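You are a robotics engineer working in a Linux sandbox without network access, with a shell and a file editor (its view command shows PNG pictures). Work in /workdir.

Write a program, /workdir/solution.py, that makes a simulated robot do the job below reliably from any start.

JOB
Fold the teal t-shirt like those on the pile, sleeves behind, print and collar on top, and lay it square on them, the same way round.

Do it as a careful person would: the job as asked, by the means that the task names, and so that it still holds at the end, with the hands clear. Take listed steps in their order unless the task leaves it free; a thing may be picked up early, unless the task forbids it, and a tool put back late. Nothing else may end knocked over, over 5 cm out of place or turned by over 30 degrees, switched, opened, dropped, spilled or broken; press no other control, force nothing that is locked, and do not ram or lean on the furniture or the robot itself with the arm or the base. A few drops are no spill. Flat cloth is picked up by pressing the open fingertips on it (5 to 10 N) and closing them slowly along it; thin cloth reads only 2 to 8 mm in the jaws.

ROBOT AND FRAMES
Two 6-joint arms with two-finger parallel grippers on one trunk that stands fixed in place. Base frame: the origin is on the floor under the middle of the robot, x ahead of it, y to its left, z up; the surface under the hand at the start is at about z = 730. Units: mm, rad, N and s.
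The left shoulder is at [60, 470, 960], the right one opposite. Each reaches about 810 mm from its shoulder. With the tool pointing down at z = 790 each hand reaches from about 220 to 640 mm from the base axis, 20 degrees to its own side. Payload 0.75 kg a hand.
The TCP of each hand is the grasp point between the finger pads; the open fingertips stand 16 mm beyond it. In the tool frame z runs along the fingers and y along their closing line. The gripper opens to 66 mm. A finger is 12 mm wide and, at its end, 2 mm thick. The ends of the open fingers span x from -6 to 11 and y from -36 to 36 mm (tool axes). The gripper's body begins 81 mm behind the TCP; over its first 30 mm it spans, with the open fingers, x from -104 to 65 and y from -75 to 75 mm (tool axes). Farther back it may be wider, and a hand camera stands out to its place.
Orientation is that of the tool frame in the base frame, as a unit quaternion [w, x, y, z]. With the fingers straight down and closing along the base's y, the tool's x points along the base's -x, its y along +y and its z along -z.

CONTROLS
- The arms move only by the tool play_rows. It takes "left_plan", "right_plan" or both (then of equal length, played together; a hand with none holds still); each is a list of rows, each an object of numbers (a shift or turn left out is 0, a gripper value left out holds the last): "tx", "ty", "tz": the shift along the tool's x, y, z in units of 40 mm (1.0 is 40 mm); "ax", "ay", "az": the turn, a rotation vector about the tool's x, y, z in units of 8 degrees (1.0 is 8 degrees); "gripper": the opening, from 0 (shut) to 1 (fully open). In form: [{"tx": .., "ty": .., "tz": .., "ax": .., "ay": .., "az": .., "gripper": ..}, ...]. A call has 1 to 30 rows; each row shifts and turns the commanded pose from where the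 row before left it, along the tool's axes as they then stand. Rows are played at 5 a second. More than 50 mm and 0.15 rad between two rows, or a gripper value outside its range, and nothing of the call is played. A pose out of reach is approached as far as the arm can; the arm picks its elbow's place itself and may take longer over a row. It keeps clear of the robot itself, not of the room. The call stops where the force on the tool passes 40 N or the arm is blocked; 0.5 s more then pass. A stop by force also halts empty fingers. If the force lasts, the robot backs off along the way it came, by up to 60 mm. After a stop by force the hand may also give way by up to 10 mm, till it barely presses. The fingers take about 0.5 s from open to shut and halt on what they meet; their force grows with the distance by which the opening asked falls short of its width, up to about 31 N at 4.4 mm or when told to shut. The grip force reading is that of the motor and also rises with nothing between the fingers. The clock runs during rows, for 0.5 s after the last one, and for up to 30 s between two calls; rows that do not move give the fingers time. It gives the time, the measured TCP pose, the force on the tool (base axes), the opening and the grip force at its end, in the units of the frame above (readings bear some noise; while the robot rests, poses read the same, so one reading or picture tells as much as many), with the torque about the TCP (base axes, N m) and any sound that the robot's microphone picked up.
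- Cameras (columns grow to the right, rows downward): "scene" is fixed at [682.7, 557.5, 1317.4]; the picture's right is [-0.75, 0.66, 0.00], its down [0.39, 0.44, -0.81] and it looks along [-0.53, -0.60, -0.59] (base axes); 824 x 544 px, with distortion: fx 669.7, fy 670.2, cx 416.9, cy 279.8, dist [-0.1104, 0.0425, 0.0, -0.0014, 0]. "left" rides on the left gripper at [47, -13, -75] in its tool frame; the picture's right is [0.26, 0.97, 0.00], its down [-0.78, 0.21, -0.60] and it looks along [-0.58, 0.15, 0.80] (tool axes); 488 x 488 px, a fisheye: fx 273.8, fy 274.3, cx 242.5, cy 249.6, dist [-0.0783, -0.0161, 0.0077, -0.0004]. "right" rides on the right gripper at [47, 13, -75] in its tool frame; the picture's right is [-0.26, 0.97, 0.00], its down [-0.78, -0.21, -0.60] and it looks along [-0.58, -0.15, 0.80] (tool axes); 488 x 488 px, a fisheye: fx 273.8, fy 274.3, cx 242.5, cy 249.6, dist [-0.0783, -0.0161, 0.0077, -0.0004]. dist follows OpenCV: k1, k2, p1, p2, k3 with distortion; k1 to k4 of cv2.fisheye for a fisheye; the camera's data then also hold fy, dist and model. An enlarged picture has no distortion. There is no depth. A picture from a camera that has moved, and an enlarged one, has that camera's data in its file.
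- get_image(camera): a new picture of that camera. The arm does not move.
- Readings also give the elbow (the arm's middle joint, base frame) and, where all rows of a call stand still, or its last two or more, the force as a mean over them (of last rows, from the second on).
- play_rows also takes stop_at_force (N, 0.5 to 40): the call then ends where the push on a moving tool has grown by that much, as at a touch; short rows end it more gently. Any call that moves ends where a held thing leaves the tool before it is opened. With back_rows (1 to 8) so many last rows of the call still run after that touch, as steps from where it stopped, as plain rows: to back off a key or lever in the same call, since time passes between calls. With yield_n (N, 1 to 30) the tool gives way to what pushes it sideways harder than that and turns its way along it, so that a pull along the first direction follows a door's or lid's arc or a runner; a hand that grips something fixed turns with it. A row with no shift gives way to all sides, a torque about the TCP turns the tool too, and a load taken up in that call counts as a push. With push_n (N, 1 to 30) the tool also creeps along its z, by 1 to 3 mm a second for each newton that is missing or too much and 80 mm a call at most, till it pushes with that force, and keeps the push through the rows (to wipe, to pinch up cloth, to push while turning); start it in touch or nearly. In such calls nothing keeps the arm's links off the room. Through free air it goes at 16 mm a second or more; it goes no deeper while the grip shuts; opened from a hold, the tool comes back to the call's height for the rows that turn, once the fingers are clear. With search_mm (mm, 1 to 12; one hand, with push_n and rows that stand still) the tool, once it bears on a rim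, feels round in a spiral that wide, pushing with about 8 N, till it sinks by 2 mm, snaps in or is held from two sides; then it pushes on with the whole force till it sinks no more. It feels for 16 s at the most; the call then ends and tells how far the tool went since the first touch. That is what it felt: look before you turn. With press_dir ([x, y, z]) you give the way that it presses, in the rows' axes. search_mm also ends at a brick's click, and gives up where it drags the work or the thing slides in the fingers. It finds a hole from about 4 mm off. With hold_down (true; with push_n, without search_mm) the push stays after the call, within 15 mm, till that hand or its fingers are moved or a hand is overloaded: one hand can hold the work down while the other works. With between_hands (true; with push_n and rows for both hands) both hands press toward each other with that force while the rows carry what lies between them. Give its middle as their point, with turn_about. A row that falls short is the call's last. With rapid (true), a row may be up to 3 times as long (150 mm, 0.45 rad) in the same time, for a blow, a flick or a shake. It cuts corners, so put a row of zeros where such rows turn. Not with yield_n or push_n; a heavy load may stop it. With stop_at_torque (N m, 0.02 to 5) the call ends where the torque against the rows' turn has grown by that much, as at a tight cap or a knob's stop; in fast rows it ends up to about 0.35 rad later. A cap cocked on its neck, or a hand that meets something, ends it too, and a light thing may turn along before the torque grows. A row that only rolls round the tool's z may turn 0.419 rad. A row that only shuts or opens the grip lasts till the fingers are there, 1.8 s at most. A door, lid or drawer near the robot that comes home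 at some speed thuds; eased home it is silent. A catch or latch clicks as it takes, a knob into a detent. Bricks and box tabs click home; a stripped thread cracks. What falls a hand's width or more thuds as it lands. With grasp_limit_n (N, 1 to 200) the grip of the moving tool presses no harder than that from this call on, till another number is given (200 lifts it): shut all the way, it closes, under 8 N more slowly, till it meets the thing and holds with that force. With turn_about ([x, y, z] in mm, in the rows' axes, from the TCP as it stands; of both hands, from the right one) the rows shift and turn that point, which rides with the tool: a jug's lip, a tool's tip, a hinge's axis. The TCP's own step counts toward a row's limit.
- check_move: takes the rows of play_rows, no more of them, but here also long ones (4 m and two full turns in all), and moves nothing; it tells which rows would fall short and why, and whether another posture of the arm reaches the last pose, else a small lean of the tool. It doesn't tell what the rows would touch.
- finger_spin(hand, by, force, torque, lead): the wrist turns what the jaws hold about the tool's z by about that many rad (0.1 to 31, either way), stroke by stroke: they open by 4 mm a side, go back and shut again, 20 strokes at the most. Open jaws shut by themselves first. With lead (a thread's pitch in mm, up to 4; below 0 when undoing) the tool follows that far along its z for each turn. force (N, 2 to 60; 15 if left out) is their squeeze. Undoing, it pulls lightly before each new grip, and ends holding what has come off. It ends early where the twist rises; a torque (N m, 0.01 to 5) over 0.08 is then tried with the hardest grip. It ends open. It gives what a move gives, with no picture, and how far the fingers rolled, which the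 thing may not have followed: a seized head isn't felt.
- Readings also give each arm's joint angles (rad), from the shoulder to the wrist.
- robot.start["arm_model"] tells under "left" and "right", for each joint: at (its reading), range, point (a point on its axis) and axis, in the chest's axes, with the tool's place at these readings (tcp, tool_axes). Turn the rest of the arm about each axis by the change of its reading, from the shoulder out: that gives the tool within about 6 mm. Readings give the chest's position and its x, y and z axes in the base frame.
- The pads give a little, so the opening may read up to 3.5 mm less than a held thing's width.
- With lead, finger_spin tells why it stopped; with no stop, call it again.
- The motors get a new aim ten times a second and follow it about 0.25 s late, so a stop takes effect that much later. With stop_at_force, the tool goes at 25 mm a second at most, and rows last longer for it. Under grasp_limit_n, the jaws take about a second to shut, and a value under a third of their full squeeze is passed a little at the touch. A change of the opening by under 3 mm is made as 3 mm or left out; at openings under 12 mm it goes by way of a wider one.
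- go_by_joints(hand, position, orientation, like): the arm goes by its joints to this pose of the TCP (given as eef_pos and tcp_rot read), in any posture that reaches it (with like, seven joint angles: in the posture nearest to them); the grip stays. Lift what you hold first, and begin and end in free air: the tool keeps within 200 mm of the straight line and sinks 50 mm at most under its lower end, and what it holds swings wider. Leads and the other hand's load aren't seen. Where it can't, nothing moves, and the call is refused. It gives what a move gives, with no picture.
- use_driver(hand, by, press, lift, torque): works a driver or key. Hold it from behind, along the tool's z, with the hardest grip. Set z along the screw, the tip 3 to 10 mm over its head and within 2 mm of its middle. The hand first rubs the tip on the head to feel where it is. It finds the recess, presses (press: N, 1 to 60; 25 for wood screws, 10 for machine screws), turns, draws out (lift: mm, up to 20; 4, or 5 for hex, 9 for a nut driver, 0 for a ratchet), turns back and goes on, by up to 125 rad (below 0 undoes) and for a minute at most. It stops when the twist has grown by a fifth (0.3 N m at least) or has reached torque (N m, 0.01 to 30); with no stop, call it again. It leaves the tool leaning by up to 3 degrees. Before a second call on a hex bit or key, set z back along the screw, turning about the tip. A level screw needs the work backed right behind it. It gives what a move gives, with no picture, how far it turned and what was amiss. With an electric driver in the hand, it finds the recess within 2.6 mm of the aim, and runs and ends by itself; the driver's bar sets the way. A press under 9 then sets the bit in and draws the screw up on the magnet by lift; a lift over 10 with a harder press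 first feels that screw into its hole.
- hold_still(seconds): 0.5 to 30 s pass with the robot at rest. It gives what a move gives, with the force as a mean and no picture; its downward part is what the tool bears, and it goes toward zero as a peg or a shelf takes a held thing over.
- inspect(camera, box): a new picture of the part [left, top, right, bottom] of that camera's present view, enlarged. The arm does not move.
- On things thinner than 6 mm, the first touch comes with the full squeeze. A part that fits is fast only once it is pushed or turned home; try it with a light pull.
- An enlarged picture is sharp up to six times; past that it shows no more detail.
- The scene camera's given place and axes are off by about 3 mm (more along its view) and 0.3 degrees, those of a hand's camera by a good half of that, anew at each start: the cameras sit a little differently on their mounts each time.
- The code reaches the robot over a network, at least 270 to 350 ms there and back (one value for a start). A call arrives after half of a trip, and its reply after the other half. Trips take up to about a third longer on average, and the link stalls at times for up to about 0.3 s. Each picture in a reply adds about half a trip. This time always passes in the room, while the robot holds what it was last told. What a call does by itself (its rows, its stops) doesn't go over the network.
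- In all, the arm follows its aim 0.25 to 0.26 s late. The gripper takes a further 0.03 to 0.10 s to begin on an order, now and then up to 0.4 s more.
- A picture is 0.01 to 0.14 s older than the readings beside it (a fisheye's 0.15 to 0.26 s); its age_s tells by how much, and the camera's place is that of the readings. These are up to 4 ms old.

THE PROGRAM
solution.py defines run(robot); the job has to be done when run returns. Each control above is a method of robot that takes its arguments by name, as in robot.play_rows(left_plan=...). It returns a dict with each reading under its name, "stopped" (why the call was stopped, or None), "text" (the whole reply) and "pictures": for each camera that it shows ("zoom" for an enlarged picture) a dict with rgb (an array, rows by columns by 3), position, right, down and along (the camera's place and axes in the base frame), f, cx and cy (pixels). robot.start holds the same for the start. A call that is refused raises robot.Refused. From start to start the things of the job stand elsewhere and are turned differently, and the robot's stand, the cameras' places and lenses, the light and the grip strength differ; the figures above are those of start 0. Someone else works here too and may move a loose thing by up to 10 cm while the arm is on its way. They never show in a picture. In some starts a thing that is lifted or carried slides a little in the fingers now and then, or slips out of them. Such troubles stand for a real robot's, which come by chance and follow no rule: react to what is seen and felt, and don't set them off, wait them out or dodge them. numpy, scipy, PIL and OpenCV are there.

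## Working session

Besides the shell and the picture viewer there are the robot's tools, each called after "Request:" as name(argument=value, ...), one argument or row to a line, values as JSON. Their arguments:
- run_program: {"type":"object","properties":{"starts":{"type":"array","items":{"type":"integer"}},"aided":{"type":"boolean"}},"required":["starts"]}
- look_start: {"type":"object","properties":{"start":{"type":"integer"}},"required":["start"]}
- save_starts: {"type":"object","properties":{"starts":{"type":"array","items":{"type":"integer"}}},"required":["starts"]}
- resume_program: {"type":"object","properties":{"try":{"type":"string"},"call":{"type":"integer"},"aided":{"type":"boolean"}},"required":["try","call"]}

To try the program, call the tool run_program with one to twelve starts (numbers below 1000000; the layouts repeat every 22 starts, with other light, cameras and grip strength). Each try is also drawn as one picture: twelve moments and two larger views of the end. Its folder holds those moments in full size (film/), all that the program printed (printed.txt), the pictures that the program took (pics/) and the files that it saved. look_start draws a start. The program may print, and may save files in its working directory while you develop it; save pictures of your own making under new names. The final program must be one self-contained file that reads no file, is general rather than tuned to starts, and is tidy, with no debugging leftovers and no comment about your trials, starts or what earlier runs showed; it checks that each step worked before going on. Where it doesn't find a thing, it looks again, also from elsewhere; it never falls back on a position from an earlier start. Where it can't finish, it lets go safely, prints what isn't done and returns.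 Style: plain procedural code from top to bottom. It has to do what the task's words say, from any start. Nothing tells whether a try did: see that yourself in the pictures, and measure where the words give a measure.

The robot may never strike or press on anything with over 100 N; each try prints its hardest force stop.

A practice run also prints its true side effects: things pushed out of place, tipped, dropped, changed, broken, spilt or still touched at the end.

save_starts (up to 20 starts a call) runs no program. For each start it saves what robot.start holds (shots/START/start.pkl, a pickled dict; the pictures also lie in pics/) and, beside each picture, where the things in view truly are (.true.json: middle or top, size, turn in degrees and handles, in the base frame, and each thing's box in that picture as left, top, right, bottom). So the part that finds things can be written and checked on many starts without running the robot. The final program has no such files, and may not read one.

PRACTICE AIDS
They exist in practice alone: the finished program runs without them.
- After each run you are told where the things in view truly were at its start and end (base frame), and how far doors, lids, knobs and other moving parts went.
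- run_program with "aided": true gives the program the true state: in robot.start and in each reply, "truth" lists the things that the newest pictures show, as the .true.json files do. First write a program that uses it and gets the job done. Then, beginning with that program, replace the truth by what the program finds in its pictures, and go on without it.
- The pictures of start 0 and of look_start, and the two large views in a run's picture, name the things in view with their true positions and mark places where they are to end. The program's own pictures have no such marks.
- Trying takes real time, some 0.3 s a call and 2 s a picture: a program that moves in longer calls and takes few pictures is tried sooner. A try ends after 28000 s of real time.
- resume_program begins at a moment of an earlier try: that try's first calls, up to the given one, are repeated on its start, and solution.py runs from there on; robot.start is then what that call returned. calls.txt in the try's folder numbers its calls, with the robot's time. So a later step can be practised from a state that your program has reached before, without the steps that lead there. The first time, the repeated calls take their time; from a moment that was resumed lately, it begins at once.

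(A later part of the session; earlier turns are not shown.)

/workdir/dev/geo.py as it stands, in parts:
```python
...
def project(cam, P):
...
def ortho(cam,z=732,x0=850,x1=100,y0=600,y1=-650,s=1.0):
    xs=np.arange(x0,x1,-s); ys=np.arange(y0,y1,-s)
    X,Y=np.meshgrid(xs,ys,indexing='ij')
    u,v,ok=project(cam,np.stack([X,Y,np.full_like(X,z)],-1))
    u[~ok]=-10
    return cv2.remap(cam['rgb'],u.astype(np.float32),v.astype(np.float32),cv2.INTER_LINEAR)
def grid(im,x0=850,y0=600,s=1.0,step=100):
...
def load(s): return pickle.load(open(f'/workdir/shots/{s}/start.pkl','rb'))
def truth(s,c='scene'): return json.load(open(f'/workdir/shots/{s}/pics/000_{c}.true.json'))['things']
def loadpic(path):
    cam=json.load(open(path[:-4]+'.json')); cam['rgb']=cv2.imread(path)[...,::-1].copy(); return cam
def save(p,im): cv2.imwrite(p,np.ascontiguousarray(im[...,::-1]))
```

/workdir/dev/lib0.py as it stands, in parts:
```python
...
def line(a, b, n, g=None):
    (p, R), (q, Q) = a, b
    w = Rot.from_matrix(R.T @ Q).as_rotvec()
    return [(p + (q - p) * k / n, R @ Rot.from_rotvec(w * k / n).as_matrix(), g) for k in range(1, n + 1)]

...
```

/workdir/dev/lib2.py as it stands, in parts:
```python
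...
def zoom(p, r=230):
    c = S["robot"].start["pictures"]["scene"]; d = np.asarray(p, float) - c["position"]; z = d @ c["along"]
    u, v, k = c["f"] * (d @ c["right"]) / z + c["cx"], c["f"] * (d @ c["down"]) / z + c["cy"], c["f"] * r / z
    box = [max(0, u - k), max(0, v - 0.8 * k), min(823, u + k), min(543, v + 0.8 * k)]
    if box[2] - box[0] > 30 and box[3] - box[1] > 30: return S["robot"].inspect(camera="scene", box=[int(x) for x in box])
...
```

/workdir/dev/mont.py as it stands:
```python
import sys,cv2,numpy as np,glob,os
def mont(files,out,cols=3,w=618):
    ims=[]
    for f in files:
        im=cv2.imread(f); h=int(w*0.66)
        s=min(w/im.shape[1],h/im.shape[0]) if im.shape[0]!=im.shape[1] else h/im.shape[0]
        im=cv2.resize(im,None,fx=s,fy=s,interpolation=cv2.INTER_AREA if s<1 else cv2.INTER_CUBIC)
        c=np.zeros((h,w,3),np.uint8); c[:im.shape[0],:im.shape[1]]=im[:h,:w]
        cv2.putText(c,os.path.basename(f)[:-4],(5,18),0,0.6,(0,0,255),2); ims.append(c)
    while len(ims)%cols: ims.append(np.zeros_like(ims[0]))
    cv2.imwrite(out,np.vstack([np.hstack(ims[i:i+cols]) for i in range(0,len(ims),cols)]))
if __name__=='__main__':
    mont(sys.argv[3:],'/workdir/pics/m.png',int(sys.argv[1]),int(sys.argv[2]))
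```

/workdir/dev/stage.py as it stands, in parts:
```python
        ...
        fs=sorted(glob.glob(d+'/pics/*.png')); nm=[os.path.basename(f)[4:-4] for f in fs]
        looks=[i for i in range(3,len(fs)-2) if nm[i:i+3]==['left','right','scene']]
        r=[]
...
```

Request:
run_program(
  starts=[4,11,0,7,13,19,18,14],
  aided=true,
)

```text
start 4: the program ran to its end; ended at 137 s after 69 calls; force stops 0; side effects: none; picture: runs/014_start4/film.png
truly, at the start (base frame, mm): teal t-shirt middle [499.0, 109.0, 732.0], its own corners (two of the hem, then the upper outer ends) [[295.0, -90.0, 732.0], [245.0, 239.0, 732.0], [575.0, 376.0, 733.0], [650.0, -123.0, 733.0]], the middle of its top edge [700.0, 139.0, 732.0], 100% lying open; folded teal t-shirt middle [479.0, -287.0, 761.0], turned -88.0 degrees; folded teal t-shirt middle [490.0, -294.0, 740.0], turned -91.0 degrees
truly, at the end (base frame, mm): teal t-shirt middle [369.0, -29.0, 748.0], its own corners (two of the hem, then the upper outer ends) [[255.0, -85.0, 732.0], [314.0, 36.0, 732.0], [450.0, 27.0, 731.0], [419.0, -59.0, 735.0]], the middle of its top edge [523.0, -26.0, 732.0], 29% lying open; folded teal t-shirt middle [479.0, -287.0, 761.0], turned -88.0 degrees; folded teal t-shirt middle [490.0, -294.0, 740.0], turned -91.0 degrees

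start 11: the program ran to its end; ended at 128 s after 71 calls; force stops 0; side effects: none; picture: runs/014_start11/film.png
truly, at the start (base frame, mm): teal t-shirt middle [501.0, 135.0, 732.0], its own corners (two of the hem, then the upper outer ends) [[248.0, 4.0, 732.0], [296.0, 334.0, 732.0], [652.0, 368.0, 733.0], [577.0, -131.0, 732.0]], the middle of its top edge [702.0, 105.0, 732.0], 100% lying open; folded teal t-shirt middle [501.0, -345.0, 761.0], turned -88.0 degrees; folded teal t-shirt middle [512.0, -352.0, 740.0], turned -91.0 degrees
truly, at the end (base frame, mm): teal t-shirt middle [393.0, -23.0, 747.0], its own corners (two of the hem, then the upper outer ends) [[389.0, -37.0, 746.0], [383.0, -11.0, 734.0], [473.0, 4.0, 731.0], [479.0, -48.0, 743.0]], the middle of its top edge [520.0, -40.0, 739.0], 30% lying open; folded teal t-shirt middle [501.0, -345.0, 761.0], turned -88.0 degrees; folded teal t-shirt middle [512.0, -352.0, 740.0], turned -91.0 degrees

start 0: the program ran to its end; ended at 159 s after 79 calls; force stops 0; side effects: none; picture: runs/014_start0/film.png
truly, at the start (base frame, mm): teal t-shirt middle [442.0, 136.0, 732.0], its own corners (two of the hem, then the upper outer ends) [[184.0, 13.0, 732.0], [244.0, 341.0, 732.0], [600.0, 364.0, 733.0], [510.0, -133.0, 733.0]], the middle of its top edge [642.0, 100.0, 732.0], 100% lying open; folded teal t-shirt middle [444.0, -310.0, 761.0], turned -88.0 degrees; folded teal t-shirt middle [455.0, -317.0, 740.0], turned -91.0 degrees
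truly, at the end (base frame, mm): teal t-shirt middle [356.0, -20.0, 745.0], its own corners (two of the hem, then the upper outer ends) [[374.0, -24.0, 745.0], [334.0, 15.0, 731.0], [445.0, 15.0, 731.0], [370.0, -31.0, 738.0]], the middle of its top edge [502.0, -3.0, 732.0], 31% lying open; folded teal t-shirt middle [444.0, -310.0, 761.0], turned -88.0 degrees; folded teal t-shirt middle [455.0, -317.0, 740.0], turned -91.0 degrees

start 7: the program ran to its end; ended at 157 s after 84 calls; force stops 0; side effects: none; picture: runs/014_start7/film.png
truly, at the start (base frame, mm): teal t-shirt middle [437.0, 138.0, 732.0], its own corners (two of the hem, then the upper outer ends) [[201.0, -23.0, 732.0], [210.0, 310.0, 732.0], [559.0, 387.0, 733.0], [545.0, -117.0, 733.0]], the middle of its top edge [640.0, 133.0, 732.0], 100% lying open; folded teal t-shirt middle [404.0, -375.0, 761.0], turned -82.0 degrees; folded teal t-shirt middle [418.0, -377.0, 740.0], turned -85.0 degrees
truly, at the end (base frame, mm): teal t-shirt middle [369.0, -32.0, 745.0], its own corners (two of the hem, then the upper outer ends) [[385.0, -69.0, 742.0], [309.0, -3.0, 732.0], [443.0, 5.0, 731.0], [422.0, -60.0, 738.0]], the middle of its top edge [521.0, -34.0, 732.0], 33% lying open; folded teal t-shirt middle [404.0, -375.0, 761.0], turned -82.0 degrees; folded teal t-shirt middle [418.0, -377.0, 740.0], turned -85.0 degrees

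start 13: the program ran to its end; ended at 169 s after 82 calls; force stops 0; side effects: none; picture: runs/014_start13/film.png
truly, at the start (base frame, mm): teal t-shirt middle [452.0, 151.0, 732.0], its own corners (two of the hem, then the upper outer ends) [[242.0, -42.0, 732.0], [202.0, 289.0, 732.0], [536.0, 415.0, 733.0], [596.0, -86.0, 733.0]], the middle of its top edge [653.0, 175.0, 732.0], 100% lying open; folded teal t-shirt middle [436.0, -301.0, 761.0], turned -75.0 degrees; folded teal t-shirt middle [449.0, -300.0, 740.0], turned -77.0 degrees
truly, at the end (base frame, mm): teal t-shirt middle [349.0, -34.0, 745.0], its own corners (two of the hem, then the upper outer ends) [[365.0, -48.0, 735.0], [326.0, -16.0, 732.0], [440.0, -20.0, 731.0], [389.0, -34.0, 743.0]], the middle of its top edge [493.0, 1.0, 732.0], 33% lying open; folded teal t-shirt middle [436.0, -301.0, 761.0], turned -75.0 degrees; folded teal t-shirt middle [449.0, -300.0, 740.0], turned -77.0 degrees

start 19: the program ran to its end; ended at 159 s after 81 calls; force stops 0; side effects: none; picture: runs/014_start19/film.png
truly, at the start (base frame, mm): teal t-shirt middle [472.0, 106.0, 732.0], its own corners (two of the hem, then the upper outer ends) [[262.0, -87.0, 732.0], [223.0, 244.0, 732.0], [557.0, 370.0, 733.0], [616.0, -132.0, 733.0]], the middle of its top edge [673.0, 129.0, 732.0], 100% lying open; folded teal t-shirt middle [434.0, -321.0, 761.0], turned -74.0 degrees; folded teal t-shirt middle [447.0, -320.0, 740.0], turned -76.0 degrees
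truly, at the end (base frame, mm): teal t-shirt middle [390.0, -27.0, 747.0], its own corners (two of the hem, then the upper outer ends) [[376.0, -21.0, 744.0], [350.0, -7.0, 732.0], [471.0, 1.0, 731.0], [466.0, -57.0, 738.0]], the middle of its top edge [538.0, -32.0, 732.0], 31% lying open; folded teal t-shirt middle [434.0, -321.0, 761.0], turned -74.0 degrees; folded teal t-shirt middle [447.0, -320.0, 740.0], turned -76.0 degrees

start 18: the program ran to its end; ended at 151 s after 78 calls; force stops 0; side effects: none; picture: runs/014_start18/film.png
truly, at the start (base frame, mm): teal t-shirt middle [481.0, 158.0, 732.0], its own corners (two of the hem, then the upper outer ends) [[254.0, -14.0, 732.0], [245.0, 319.0, 732.0], [589.0, 413.0, 733.0], [603.0, -91.0, 733.0]], the middle of its top edge [684.0, 163.0, 732.0], 100% lying open; folded teal t-shirt middle [417.0, -379.0, 761.0], turned -78.0 degrees
truly, at the end (base frame, mm): teal t-shirt middle [400.0, 29.0, 746.0], its own corners (two of the hem, then the upper outer ends) [[356.0, -81.0, 732.0], [354.0, 118.0, 741.0], [315.0, 79.0, 731.0], [344.0, -69.0, 742.0]], the middle of its top edge [286.0, 56.0, 732.0], 34% lying open; folded teal t-shirt middle [417.0, -379.0, 761.0], turned -78.0 degrees; folded teal t-shirt middle [430.0, -378.0, 740.0], turned -81.0 degrees

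start 14: the program ran to its end; ended at 70 s after 33 calls; force stops 0; side effects: tee is still touched; picture: runs/014_start14/film.png
truly, at the start (base frame, mm): teal t-shirt middle [450.0, 186.0, 732.0], its own corners (two of the hem, then the upper outer ends) [[246.0, -14.0, 732.0], [196.0, 315.0, 732.0], [525.0, 453.0, 733.0], [602.0, -46.0, 733.0]], the middle of its top edge [651.0, 217.0, 732.0], 100% lying open; folded teal t-shirt middle [411.0, -331.0, 761.0], turned -69.0 degrees; folded teal t-shirt middle [424.0, -333.0, 740.0], turned -71.0 degrees
truly, at the end (base frame, mm): teal t-shirt middle [431.0, 52.0, 735.0], its own corners (two of the hem, then the upper outer ends) [[578.0, -138.0, 740.0], [617.0, 167.0, 748.0], [362.0, 266.0, 731.0], [277.0, -145.0, 733.0]], the middle of its top edge [279.0, 72.0, 732.0], 84% lying open; folded teal t-shirt middle [424.0, -333.0, 740.0], turned -71.0 degrees; folded teal t-shirt middle [411.0, -331.0, 761.0], turned -69.0 degrees
```

```bash
cd /workdir/dev; sed -i "s/nm\[i:i+3\]==\['left','right','scene'\]\]/nm[i:i+3]==['left','right','scene'] and int(os.path.basename(fs[i+2])[:3])-int(os.path.basename(fs[i])[:3])==2]/" stage.py; BOX="(680,160,440,-220)" S=2.1 python3 stage.py 0r,1l,1r,2l,2r,2s ../runs/014_start{4,11,0,7,13,19}; grep -h -E "shut|pressed" ../runs/014_start{4,11,0,7,13,19}/log.txt | awk '/shut/{print $2,$(NF-1),$NF, $0}' | sed -E 's/.*\| l .* (w[0-9.]+) g[0-9.]+ \| r .* (w[0-9.]+) .*/\1 \2/' | tr '\n' ';'; tail -4 ../runs/014_start14/log.txt | cut -c1-200
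```

```text
w5.7 w3.6;w7.7 w2.9;w3.2 w3.2;w7.7 w8.8;w2.5 w2.6;w5.3 w3.6;w8.6 w3.5;w3.5 w3.5;w2.4 w5.4;w7.0 w2.4;w8.6 w3.6;w7.6 w8.2;w6.3 w3.6;w7.9 w4.0;w8.2 w8.2;w8.5 w3.7;w7.8 w3.1;w8.2 w3.4;w8.6 w6.7;w8.4 w7.4;w2.6 w3.4;w7.0 w4.8;UNREACH level right [644.5 -59.6 730. ] 21
pressed 1 t=68 real=341 stop=- | l [300   0 733] e[ 8 -1  6] F[ 0  4 10] w35.8 g0.0 | r [647 -59 738] e[ 3  4 15] F[-8 -5 13] w36.3 g0.7
shut t=69 real=352 stop=- | l [300  -3 733] e[ 8 -3  6] F[ 1 -2 10] w3.7 g22.5 | r [651 -64 738] e[ 7 -1 15] F[-1 -5  7] w0.0 g17.3
MISS
```

View /workdir/pics/m.png

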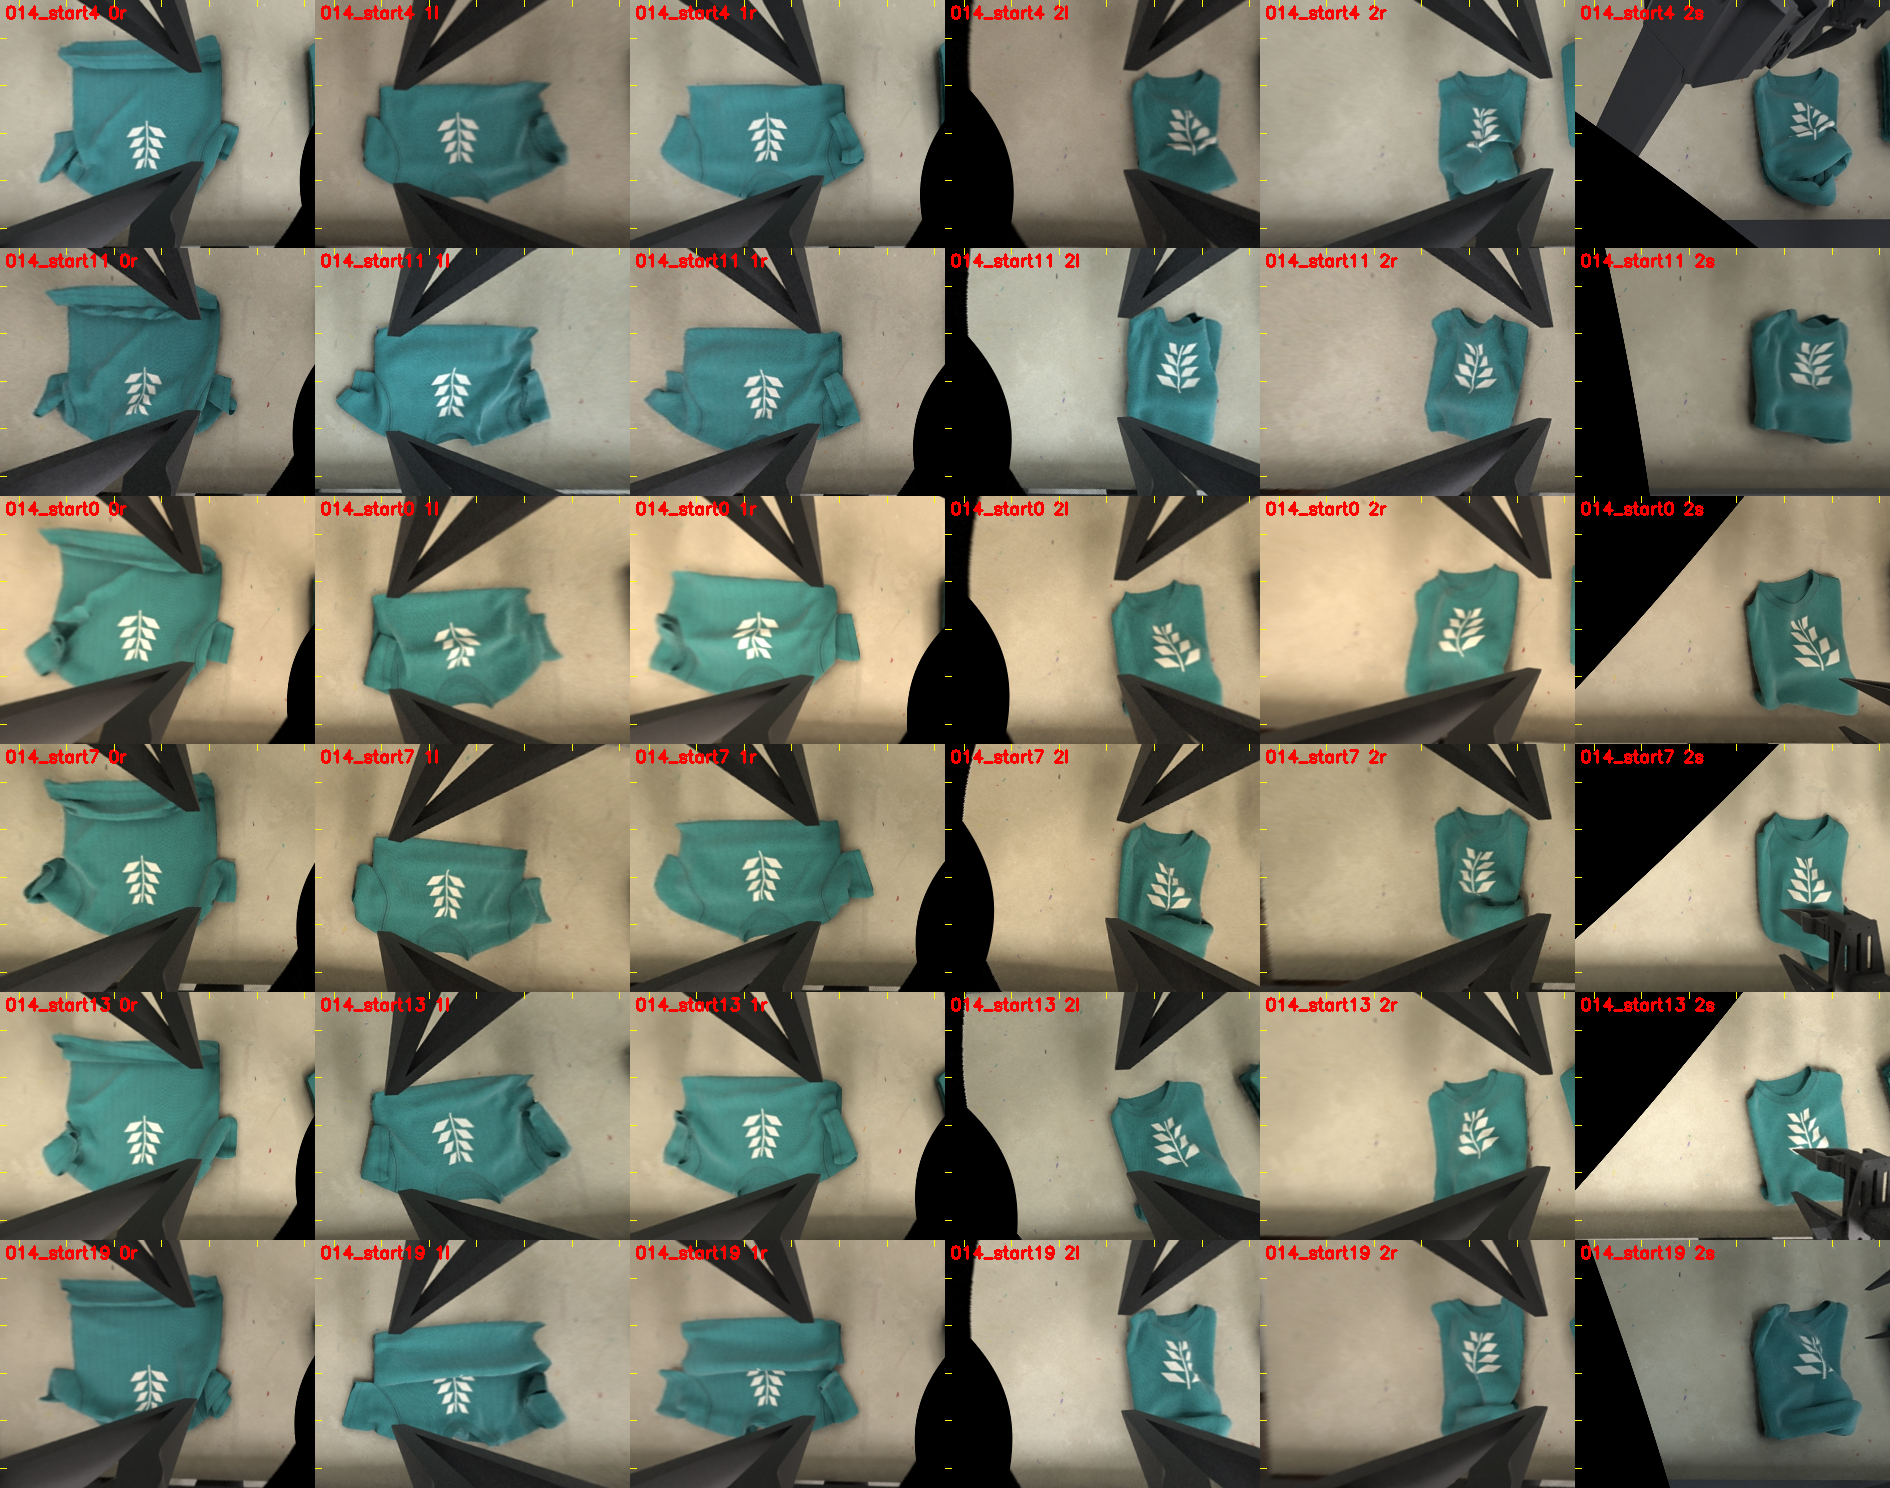

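```bash
cd /workdir/dev; for s in 11 4 19 13; do grep -E " top " ../runs/014_start$s/log.txt | sed 's/\.0//g' | cut -c1-130; echo; done; f=""; for s in 11 19; do f="$f $(ls ../runs/014_start$s/pics/*scene.png | tail -n 9 | sed -n '1p;3,8p') $(ls ../runs/014_start$s/pics/*zoom.png)"; done; python3 mont.py 4 480 $f
```

```text
flipped top 768 own [[550, -14, 744], [543, 298, 751], [336, 333, 753], [353, -60, 746]] neck [285, 140, 732] open 0.68
hung top 986 own [[302, 2, 812], [318, 289, 834], [236, 359, 792], [237, -28, 773]] neck [276, 163, 732] open 0.15
half top 759 own [[371, -4, 731], [382, 298, 733], [342, 393, 732], [309, -12, 748]] neck [267, 150, 732] open 0.58
rising top 931 own [[380, 96, 823], [390, 216, 738], [344, 315, 731], [331, 66, 788]] neck [271, 113, 821] open 0.32
hung top 1102 own [[407, 79, 970], [448, 45, 823], [358, 111, 749], [337, 65, 956]] neck [279, 71, 989] open 0.13
turned top 1115 own [[388, 69, 999], [375, 87, 848], [460, 33, 778], [467, 77, 983]] neck [523, 58, 1030] open 0.11
back top 931 own [[376, -107, 814], [380, -19, 738], [475, -2, 732], [449, -106, 781]] neck [511, -111, 822] open 0.21
laid top 781 own [[389, -35, 746], [382, -10, 735], [474, 5, 731], [478, -47, 744]] neck [519, -31, 741] open 0.28
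end top 782 own [[389, -37, 746], [383, -11, 734], [473, 4, 731], [479, -48, 743]] neck [520, -40, 739] open 0.3

flipped top 763 own [[553, -21, 743], [540, 290, 736], [304, 324, 746], [354, -23, 731]] neck [259, 142, 732] open 0.72
hung top 983 own [[288, -3, 793], [297, 307, 794], [301, 337, 807], [241, -34, 801]] neck [260, 160, 738] open 0.15
half top 764 own [[336, -14, 731], [337, 304, 731], [368, 324, 731], [337, -16, 762]] neck [268, 147, 732] open 0.53
rising top 921 own [[491, 18, 732], [338, 239, 731], [357, 312, 737], [366, 45, 783]] neck [274, 115, 826] open 0.34
hung top 1088 own [[548, 73, 891], [463, 68, 753], [347, 86, 742], [372, 42, 951]] neck [271, 76, 995] open 0.14
turned top 1113 own [[248, 49, 889], [317, 56, 766], [458, 50, 773], [412, 78, 965]] neck [518, 41, 1033] open 0.14
back top 928 own [[258, -105, 732], [313, 23, 732], [453, 19, 731], [395, -100, 774]] neck [508, -133, 823] open 0.26
laid top 798 own [[256, -86, 732], [315, 36, 731], [450, 27, 731], [419, -59, 735]] neck [522, -25, 732] open 0.29
end top 797 own [[255, -85, 732], [314, 36, 732], [450, 27, 731], [419, -59, 735]] neck [523, -26, 732] open 0.29

dragged top 756 own [[299, -81, 732], [263, 247, 733], [539, 369, 731], [603, -130, 732]] neck [659, 131, 732] open 0.94
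flipped top 766 own [[561, -15, 746], [553, 293, 755], [331, 330, 732], [303, -28, 743]] neck [294, 134, 732] open 0.69
hung top 984 own [[307, -4, 869], [314, 303, 851], [245, 365, 768], [235, -8, 759]] neck [272, 154, 731] open 0.17
half top 772 own [[434, -8, 732], [416, 308, 731], [296, 384, 731], [292, -9, 749]] neck [270, 155, 732] open 0.58
rising top 924 own [[432, 84, 835], [429, 227, 731], [316, 321, 733], [338, 65, 781]] neck [256, 118, 828] open 0.37
hung top 1097 own [[440, 56, 988], [461, 53, 814], [339, 121, 746], [339, 47, 945]] neck [266, 80, 988] open 0.14
turned top 1129 own [[374, 56, 1023], [380, 69, 845], [489, 21, 781], [468, 92, 979]] neck [540, 41, 1036] open 0.13
back top 935 own [[365, -119, 846], [362, -24, 732], [470, -18, 731], [440, -103, 772]] neck [527, -126, 821] open 0.25
laid top 790 own [[375, -18, 745], [350, -7, 732], [471, 1, 731], [465, -55, 741]] neck [538, -25, 735] open 0.3
end top 792 own [[376, -21, 744], [350, -7, 732], [471, 1, 731], [466, -57, 738]] neck [538, -32, 732] open 0.31

dragged top 761 own [[302, -32, 732], [268, 297, 732], [516, 417, 732], [581, -82, 732]] neck [636, 179, 732] open 0.89
flipped top 768 own [[539, -17, 743], [547, 291, 760], [299, 303, 749], [340, -45, 732]] neck [262, 136, 732] open 0.68
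hung top 979 own [[293, 3, 796], [288, 314, 805], [241, 342, 800], [229, -29, 800]] neck [261, 164, 737] open 0.16
half top 768 own [[342, 5, 731], [348, 308, 731], [315, 321, 754], [324, -4, 754]] neck [262, 155, 732] open 0.53
rising top 932 own [[362, 81, 824], [336, 220, 732], [303, 229, 751], [367, 55, 793]] neck [271, 111, 839] open 0.29
hung top 1107 own [[388, 65, 976], [437, 47, 794], [318, 103, 758], [379, 46, 962]] neck [267, 71, 1015] open 0.12
turned top 1121 own [[371, 65, 1009], [343, 51, 822], [466, 33, 781], [381, 82, 984]] neck [511, 60, 1040] open 0.11
back top 940 own [[358, -115, 828], [336, -28, 732], [443, -26, 731], [363, -99, 797]] neck [491, -113, 828] open 0.22
laid top 796 own [[368, -47, 736], [329, -14, 732], [443, -21, 731], [391, -34, 743]] neck [503, -3, 732] open 0.31
end top 794 own [[365, -48, 735], [326, -16, 732], [440, -20, 731], [389, -34, 743]] neck [493, 1, 732] open 0.33
```

View /workdir/pics/m.png

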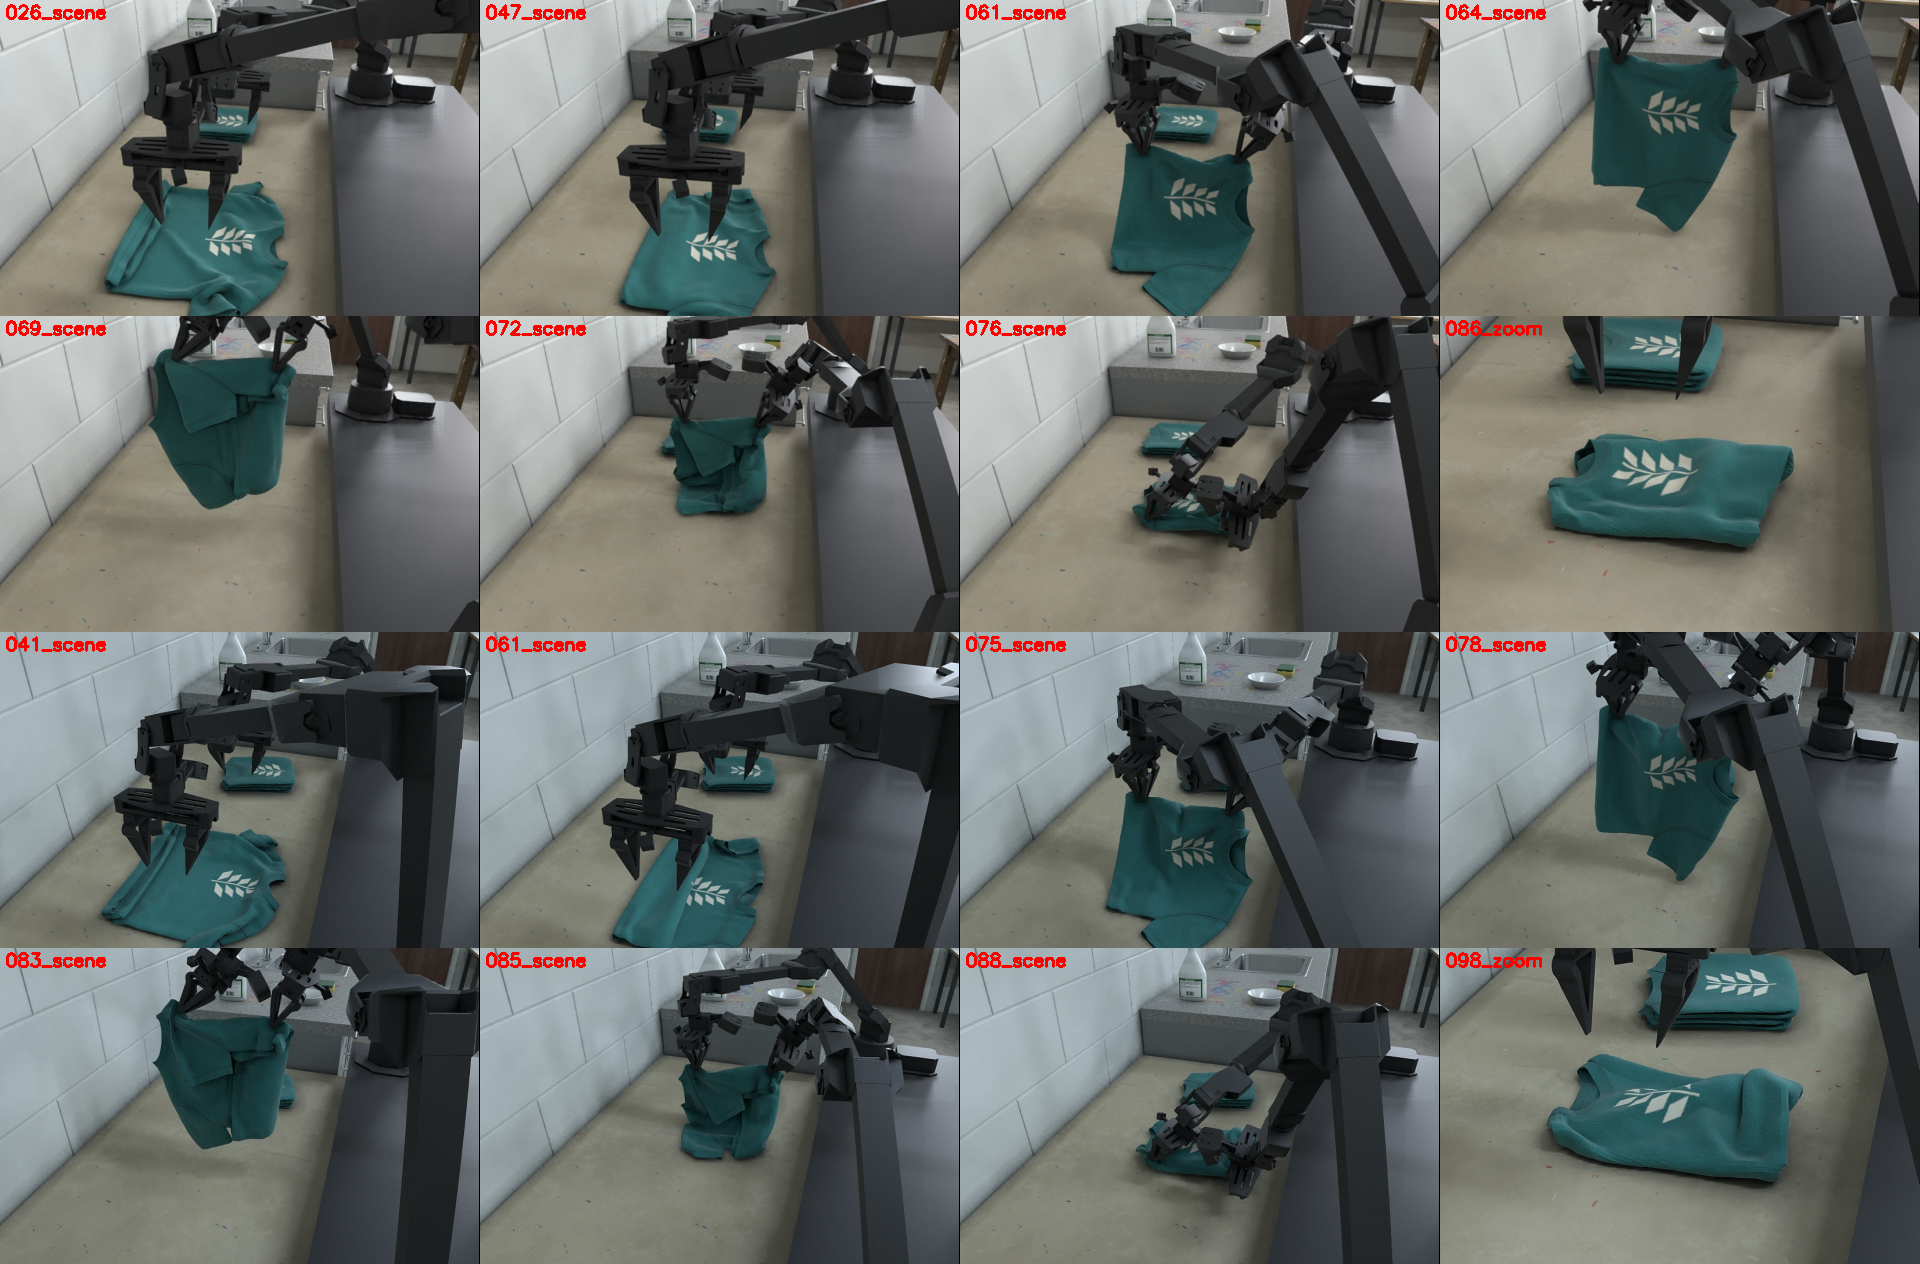

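```bash
cd /workdir/dev; grep -E " top |shut" ../runs/014_start18/log.txt | sed 's/\.0//g' | cut -c1-130; BOX="(680,160,300,-260)" S=1.5 python3 stage.py 0r,1r,2r,3r,3s ../runs/014_start18; cp ../pics/m.png ../pics/a.png;  python3 mont.py 4 468 ../runs/014_start{4,0,7,13}/pics/*zoom.png; python3 - <<'E'
import cv2,numpy as np
a=cv2.imread('../pics/a.png'); b=cv2.imread('../pics/m.png'); w=min(a.shape[1],b.shape[1]); cv2.imwrite('../pics/m.png',np.vstack([a[:,:w],b[:,:w]]))
E
```

```text
shut t=17 real=84 stop=- | l [269 296 734] e[ 6 -4  7] F[ 0  3 17] w7 g5.3 | r [276  14 733] e[ 3  5 13] F[-1 -6  9] w4.1 g26.7
flipped top 768 own [[583, -136, 737], [632, 173, 740], [355, 279, 756], [289, -110, 736]] neck [247, 84, 732] open 0.85
shut t=57 real=302 stop=- | l [259 -12 738] e[ 9 -7 11] F[-3 11 14] w3.3 g32.7 | r [623 -56 740] e[15 12 41] F[ 1  4 17] w1.5 g32.
one top 761 own [[568, -139, 745], [561, 123, 739], [275, 194, 741], [298, -32, 737]] neck [213, -58, 732] open 0.74
shut t=90 real=436 stop=- | l [597  23 740] e[ 7 -5 13] F[-10  10  10] w2.2 g26.4 | r [235  33 731] e[ 1  6 11] F[-5 -7 10] w5.2 g
two top 761 own [[578, -75, 755], [570, 88, 731], [261, 93, 731], [301, -18, 731]] neck [219, 41, 741] open 0.57
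shut t=128 real=587 stop=- | l [445 114 740] e[ 7 -4 10] F[-1  2 11] w4.1 g11.2 | r [442 -31 732] e[ 5  4 12] F[ 0 -2  8] w3.7 g8.
raised top 932 own [[341, -89, 742], [312, 113, 736], [288, 85, 731], [307, -77, 754]] neck [225, 50, 733] open 0.2
three top 775 own [[356, -81, 732], [354, 118, 741], [315, 79, 731], [344, -69, 742]] neck [286, 56, 732] open 0.34
```

View /workdir/pics/m.png

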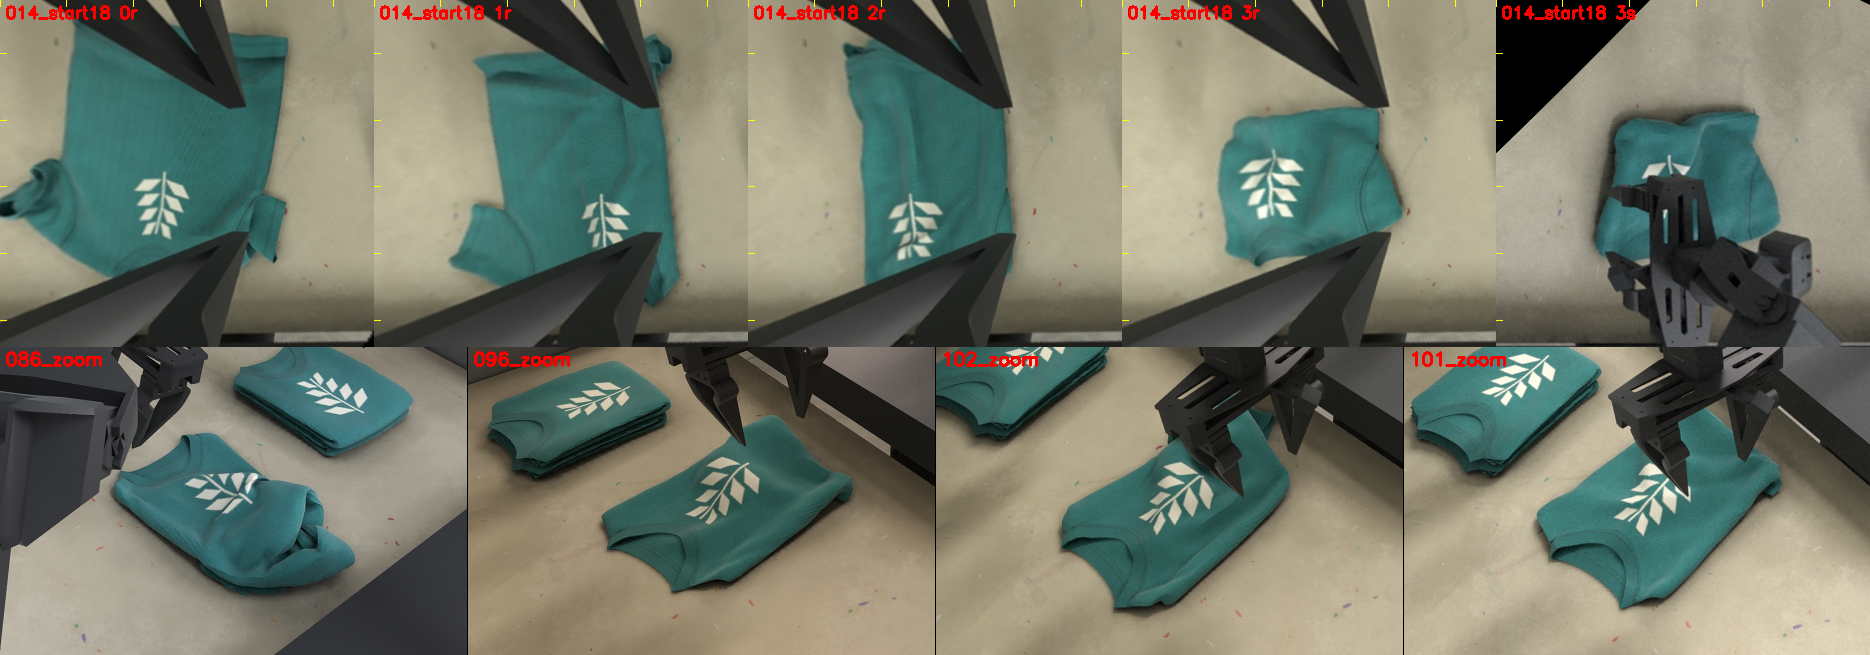

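```bash
cd /workdir/dev; cat > prt.py <<'E'
from geo import *
import glob
def inpile(cam,p,z,s=0.5,A=150,B=130):
    y=np.radians(p['yaw']+90); u=np.array([np.cos(y),np.sin(y),0]); v=np.array([-u[1],u[0],0])
    a,b=np.meshgrid(np.arange(A,-A,-s),np.arange(B,-B,-s),indexing='ij')
    P=np.r_[p['centre'][:2],z]+a[...,None]*u+b[...,None]*v
    U,V,ok=project(cam,P); U[~ok]=-10
    return cv2.remap(cam['rgb'],U.astype(np.float32),V.astype(np.float32),cv2.INTER_LINEAR)
if __name__=='__main__':
    ims=[]
    for s in (0,1,4,7,9,10,12,13,15,18,8,20):
        c=load(s)['pictures']['scene']; p=truth(s)[1]
        im=inpile(c,p,771,0.85)
        for a in (-114.5,0,114.5): cv2.line(im,(0,int((150-a)/.85)),(999,int((150-a)/.85)),(255,255,0),1)
        for b in (-94.5,0,94.5): cv2.line(im,(int((130-b)/.85),0),(int((130-b)/.85),999),(255,255,0),1)
        ims.append(im)
    save('../pics/m.png',np.vstack([np.hstack(ims[:6]),np.hstack(ims[6:])]))
E
python3 prt.py; grep -E "shut" ../runs/014_start{4,11}/log.txt | cut -c1-190
```

```text
../runs/014_start4/log.txt:shut t=17 real=90 stop=- | l [270 219 733] e[ 4 -2  6] F[-2  3  9] w5.7 g4.7 | r [314 -62 734] e[ 4  5 14] F[-2 -3 12] w3.6 g23.3
../runs/014_start4/log.txt:shut t=57 real=316 stop=- | l [480 284 733] e[ 4 -3  9] F[-3  1 11] w7.7 g5.0 | r [480   3 736] e[ 2  7 16] F[-7 -6 10] w2.9 g26.6
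../runs/014_start4/log.txt:shut t=92 real=508 stop=- | l [467  53 735] e[ 6 -2 13] F[ 12 -10  10] w3.2 g33.3 | r [298  61 738] e[ 4  4 12] F[ -5 -17   8] w3.2 g33.1
../runs/014_start11/log.txt:shut t=18 real=74 stop=- | l [317 306 732] e[ 5 -4  9] F[-2 -2 19] w7.7 g4.8 | r [272  27 731] e[ 3  7 15] F[ 2  5 12] w8.8 g4.6
../runs/014_start11/log.txt:shut t=48 real=251 stop=- | l [508 282 732] e[ 6 -2 12] F[-5  1 12] w2.5 g21.8 | r [506  -1 737] e[ 1  5 13] F[-10  -8   8] w2.6 g29.3
../runs/014_start11/log.txt:shut t=83 real=386 stop=- | l [467  57 735] e[ 7 -2 13] F[-7  8 11] w5.3 g33.1 | r [294  63 735] e[2 5 9] F[0 3 6] w3.6 g33.0
```

View /workdir/pics/m.png

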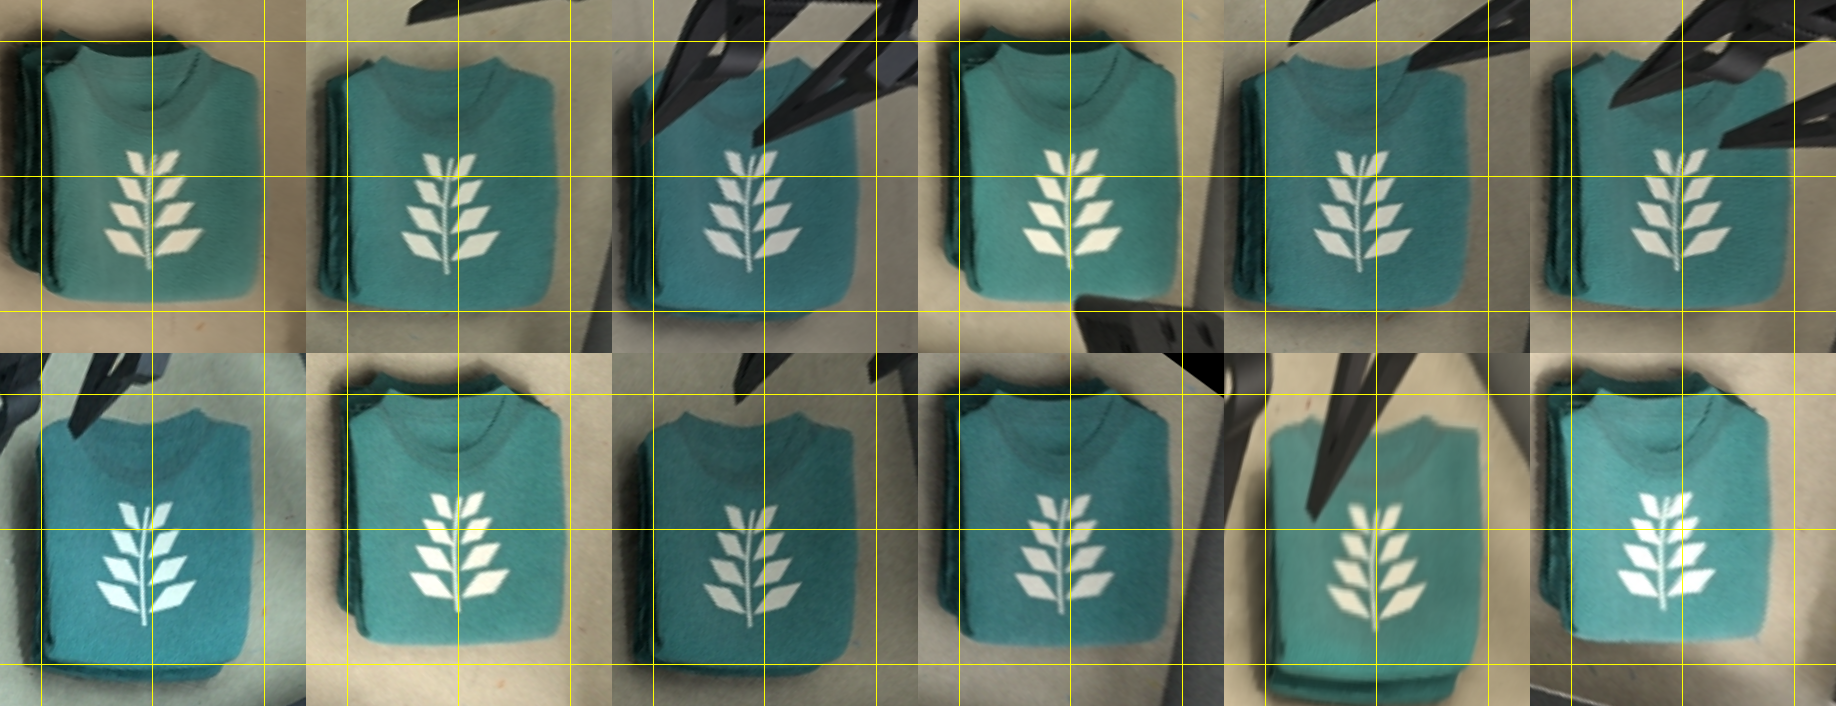

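```bash
cd /workdir/dev; python3 - <<'E'
from prt import *
import glob
acc=[]
for d,s in (('013_start0',0),('013_start13',13)):
    f=sorted(glob.glob(f'../runs/{d}/pics/*zoom.png'))[-1]; c=loadpic(f)
    p=dict(centre=[420,-312],yaw=-87) if s==0 else dict(centre=[427,-303],yaw=-74)
    acc.append(inpile(c,p,770,0.25,A=50,B=70)[:400]); 
    im=inpile(c,p,770,0.25,A=100,B=60)[260:]; acc[-1]=im
for im in acc:
    for a in range(-90,31,10): cv2.line(im,(0,int((35-a)*4)),(999,int((35-a)*4)),(255,255,0) if a else (255,0,0),1)
    for b in range(-50,51,10): cv2.line(im,(int((60-b)*4),0),(int((60-b)*4),999),(255,255,0) if b else (255,0,0),1)
top=np.hstack(acc)
ims=[]
for s in (7,18,1,8,11,16,14,10):
    c=load(s)['pictures']['scene']; im=grid(ortho(c,731,x0=800,x1=150,y0=-100,y1=-700,s=2.6),800,-100,2.6); cv2.putText(im,str(s),(100,30),0,0.8,(255,0,0),2); ims.append(im)
bot=np.vstack([np.hstack(ims[:4]),np.hstack(ims[4:])])
out=np.zeros((max(top.shape[0],bot.shape[0]),top.shape[1]+bot.shape[1],3),np.uint8); out[:top.shape[0],:top.shape[1]]=top; out[:bot.shape[0],top.shape[1]:]=bot
save('../pics/m.png',out)
E
```

```text
(no output)
```

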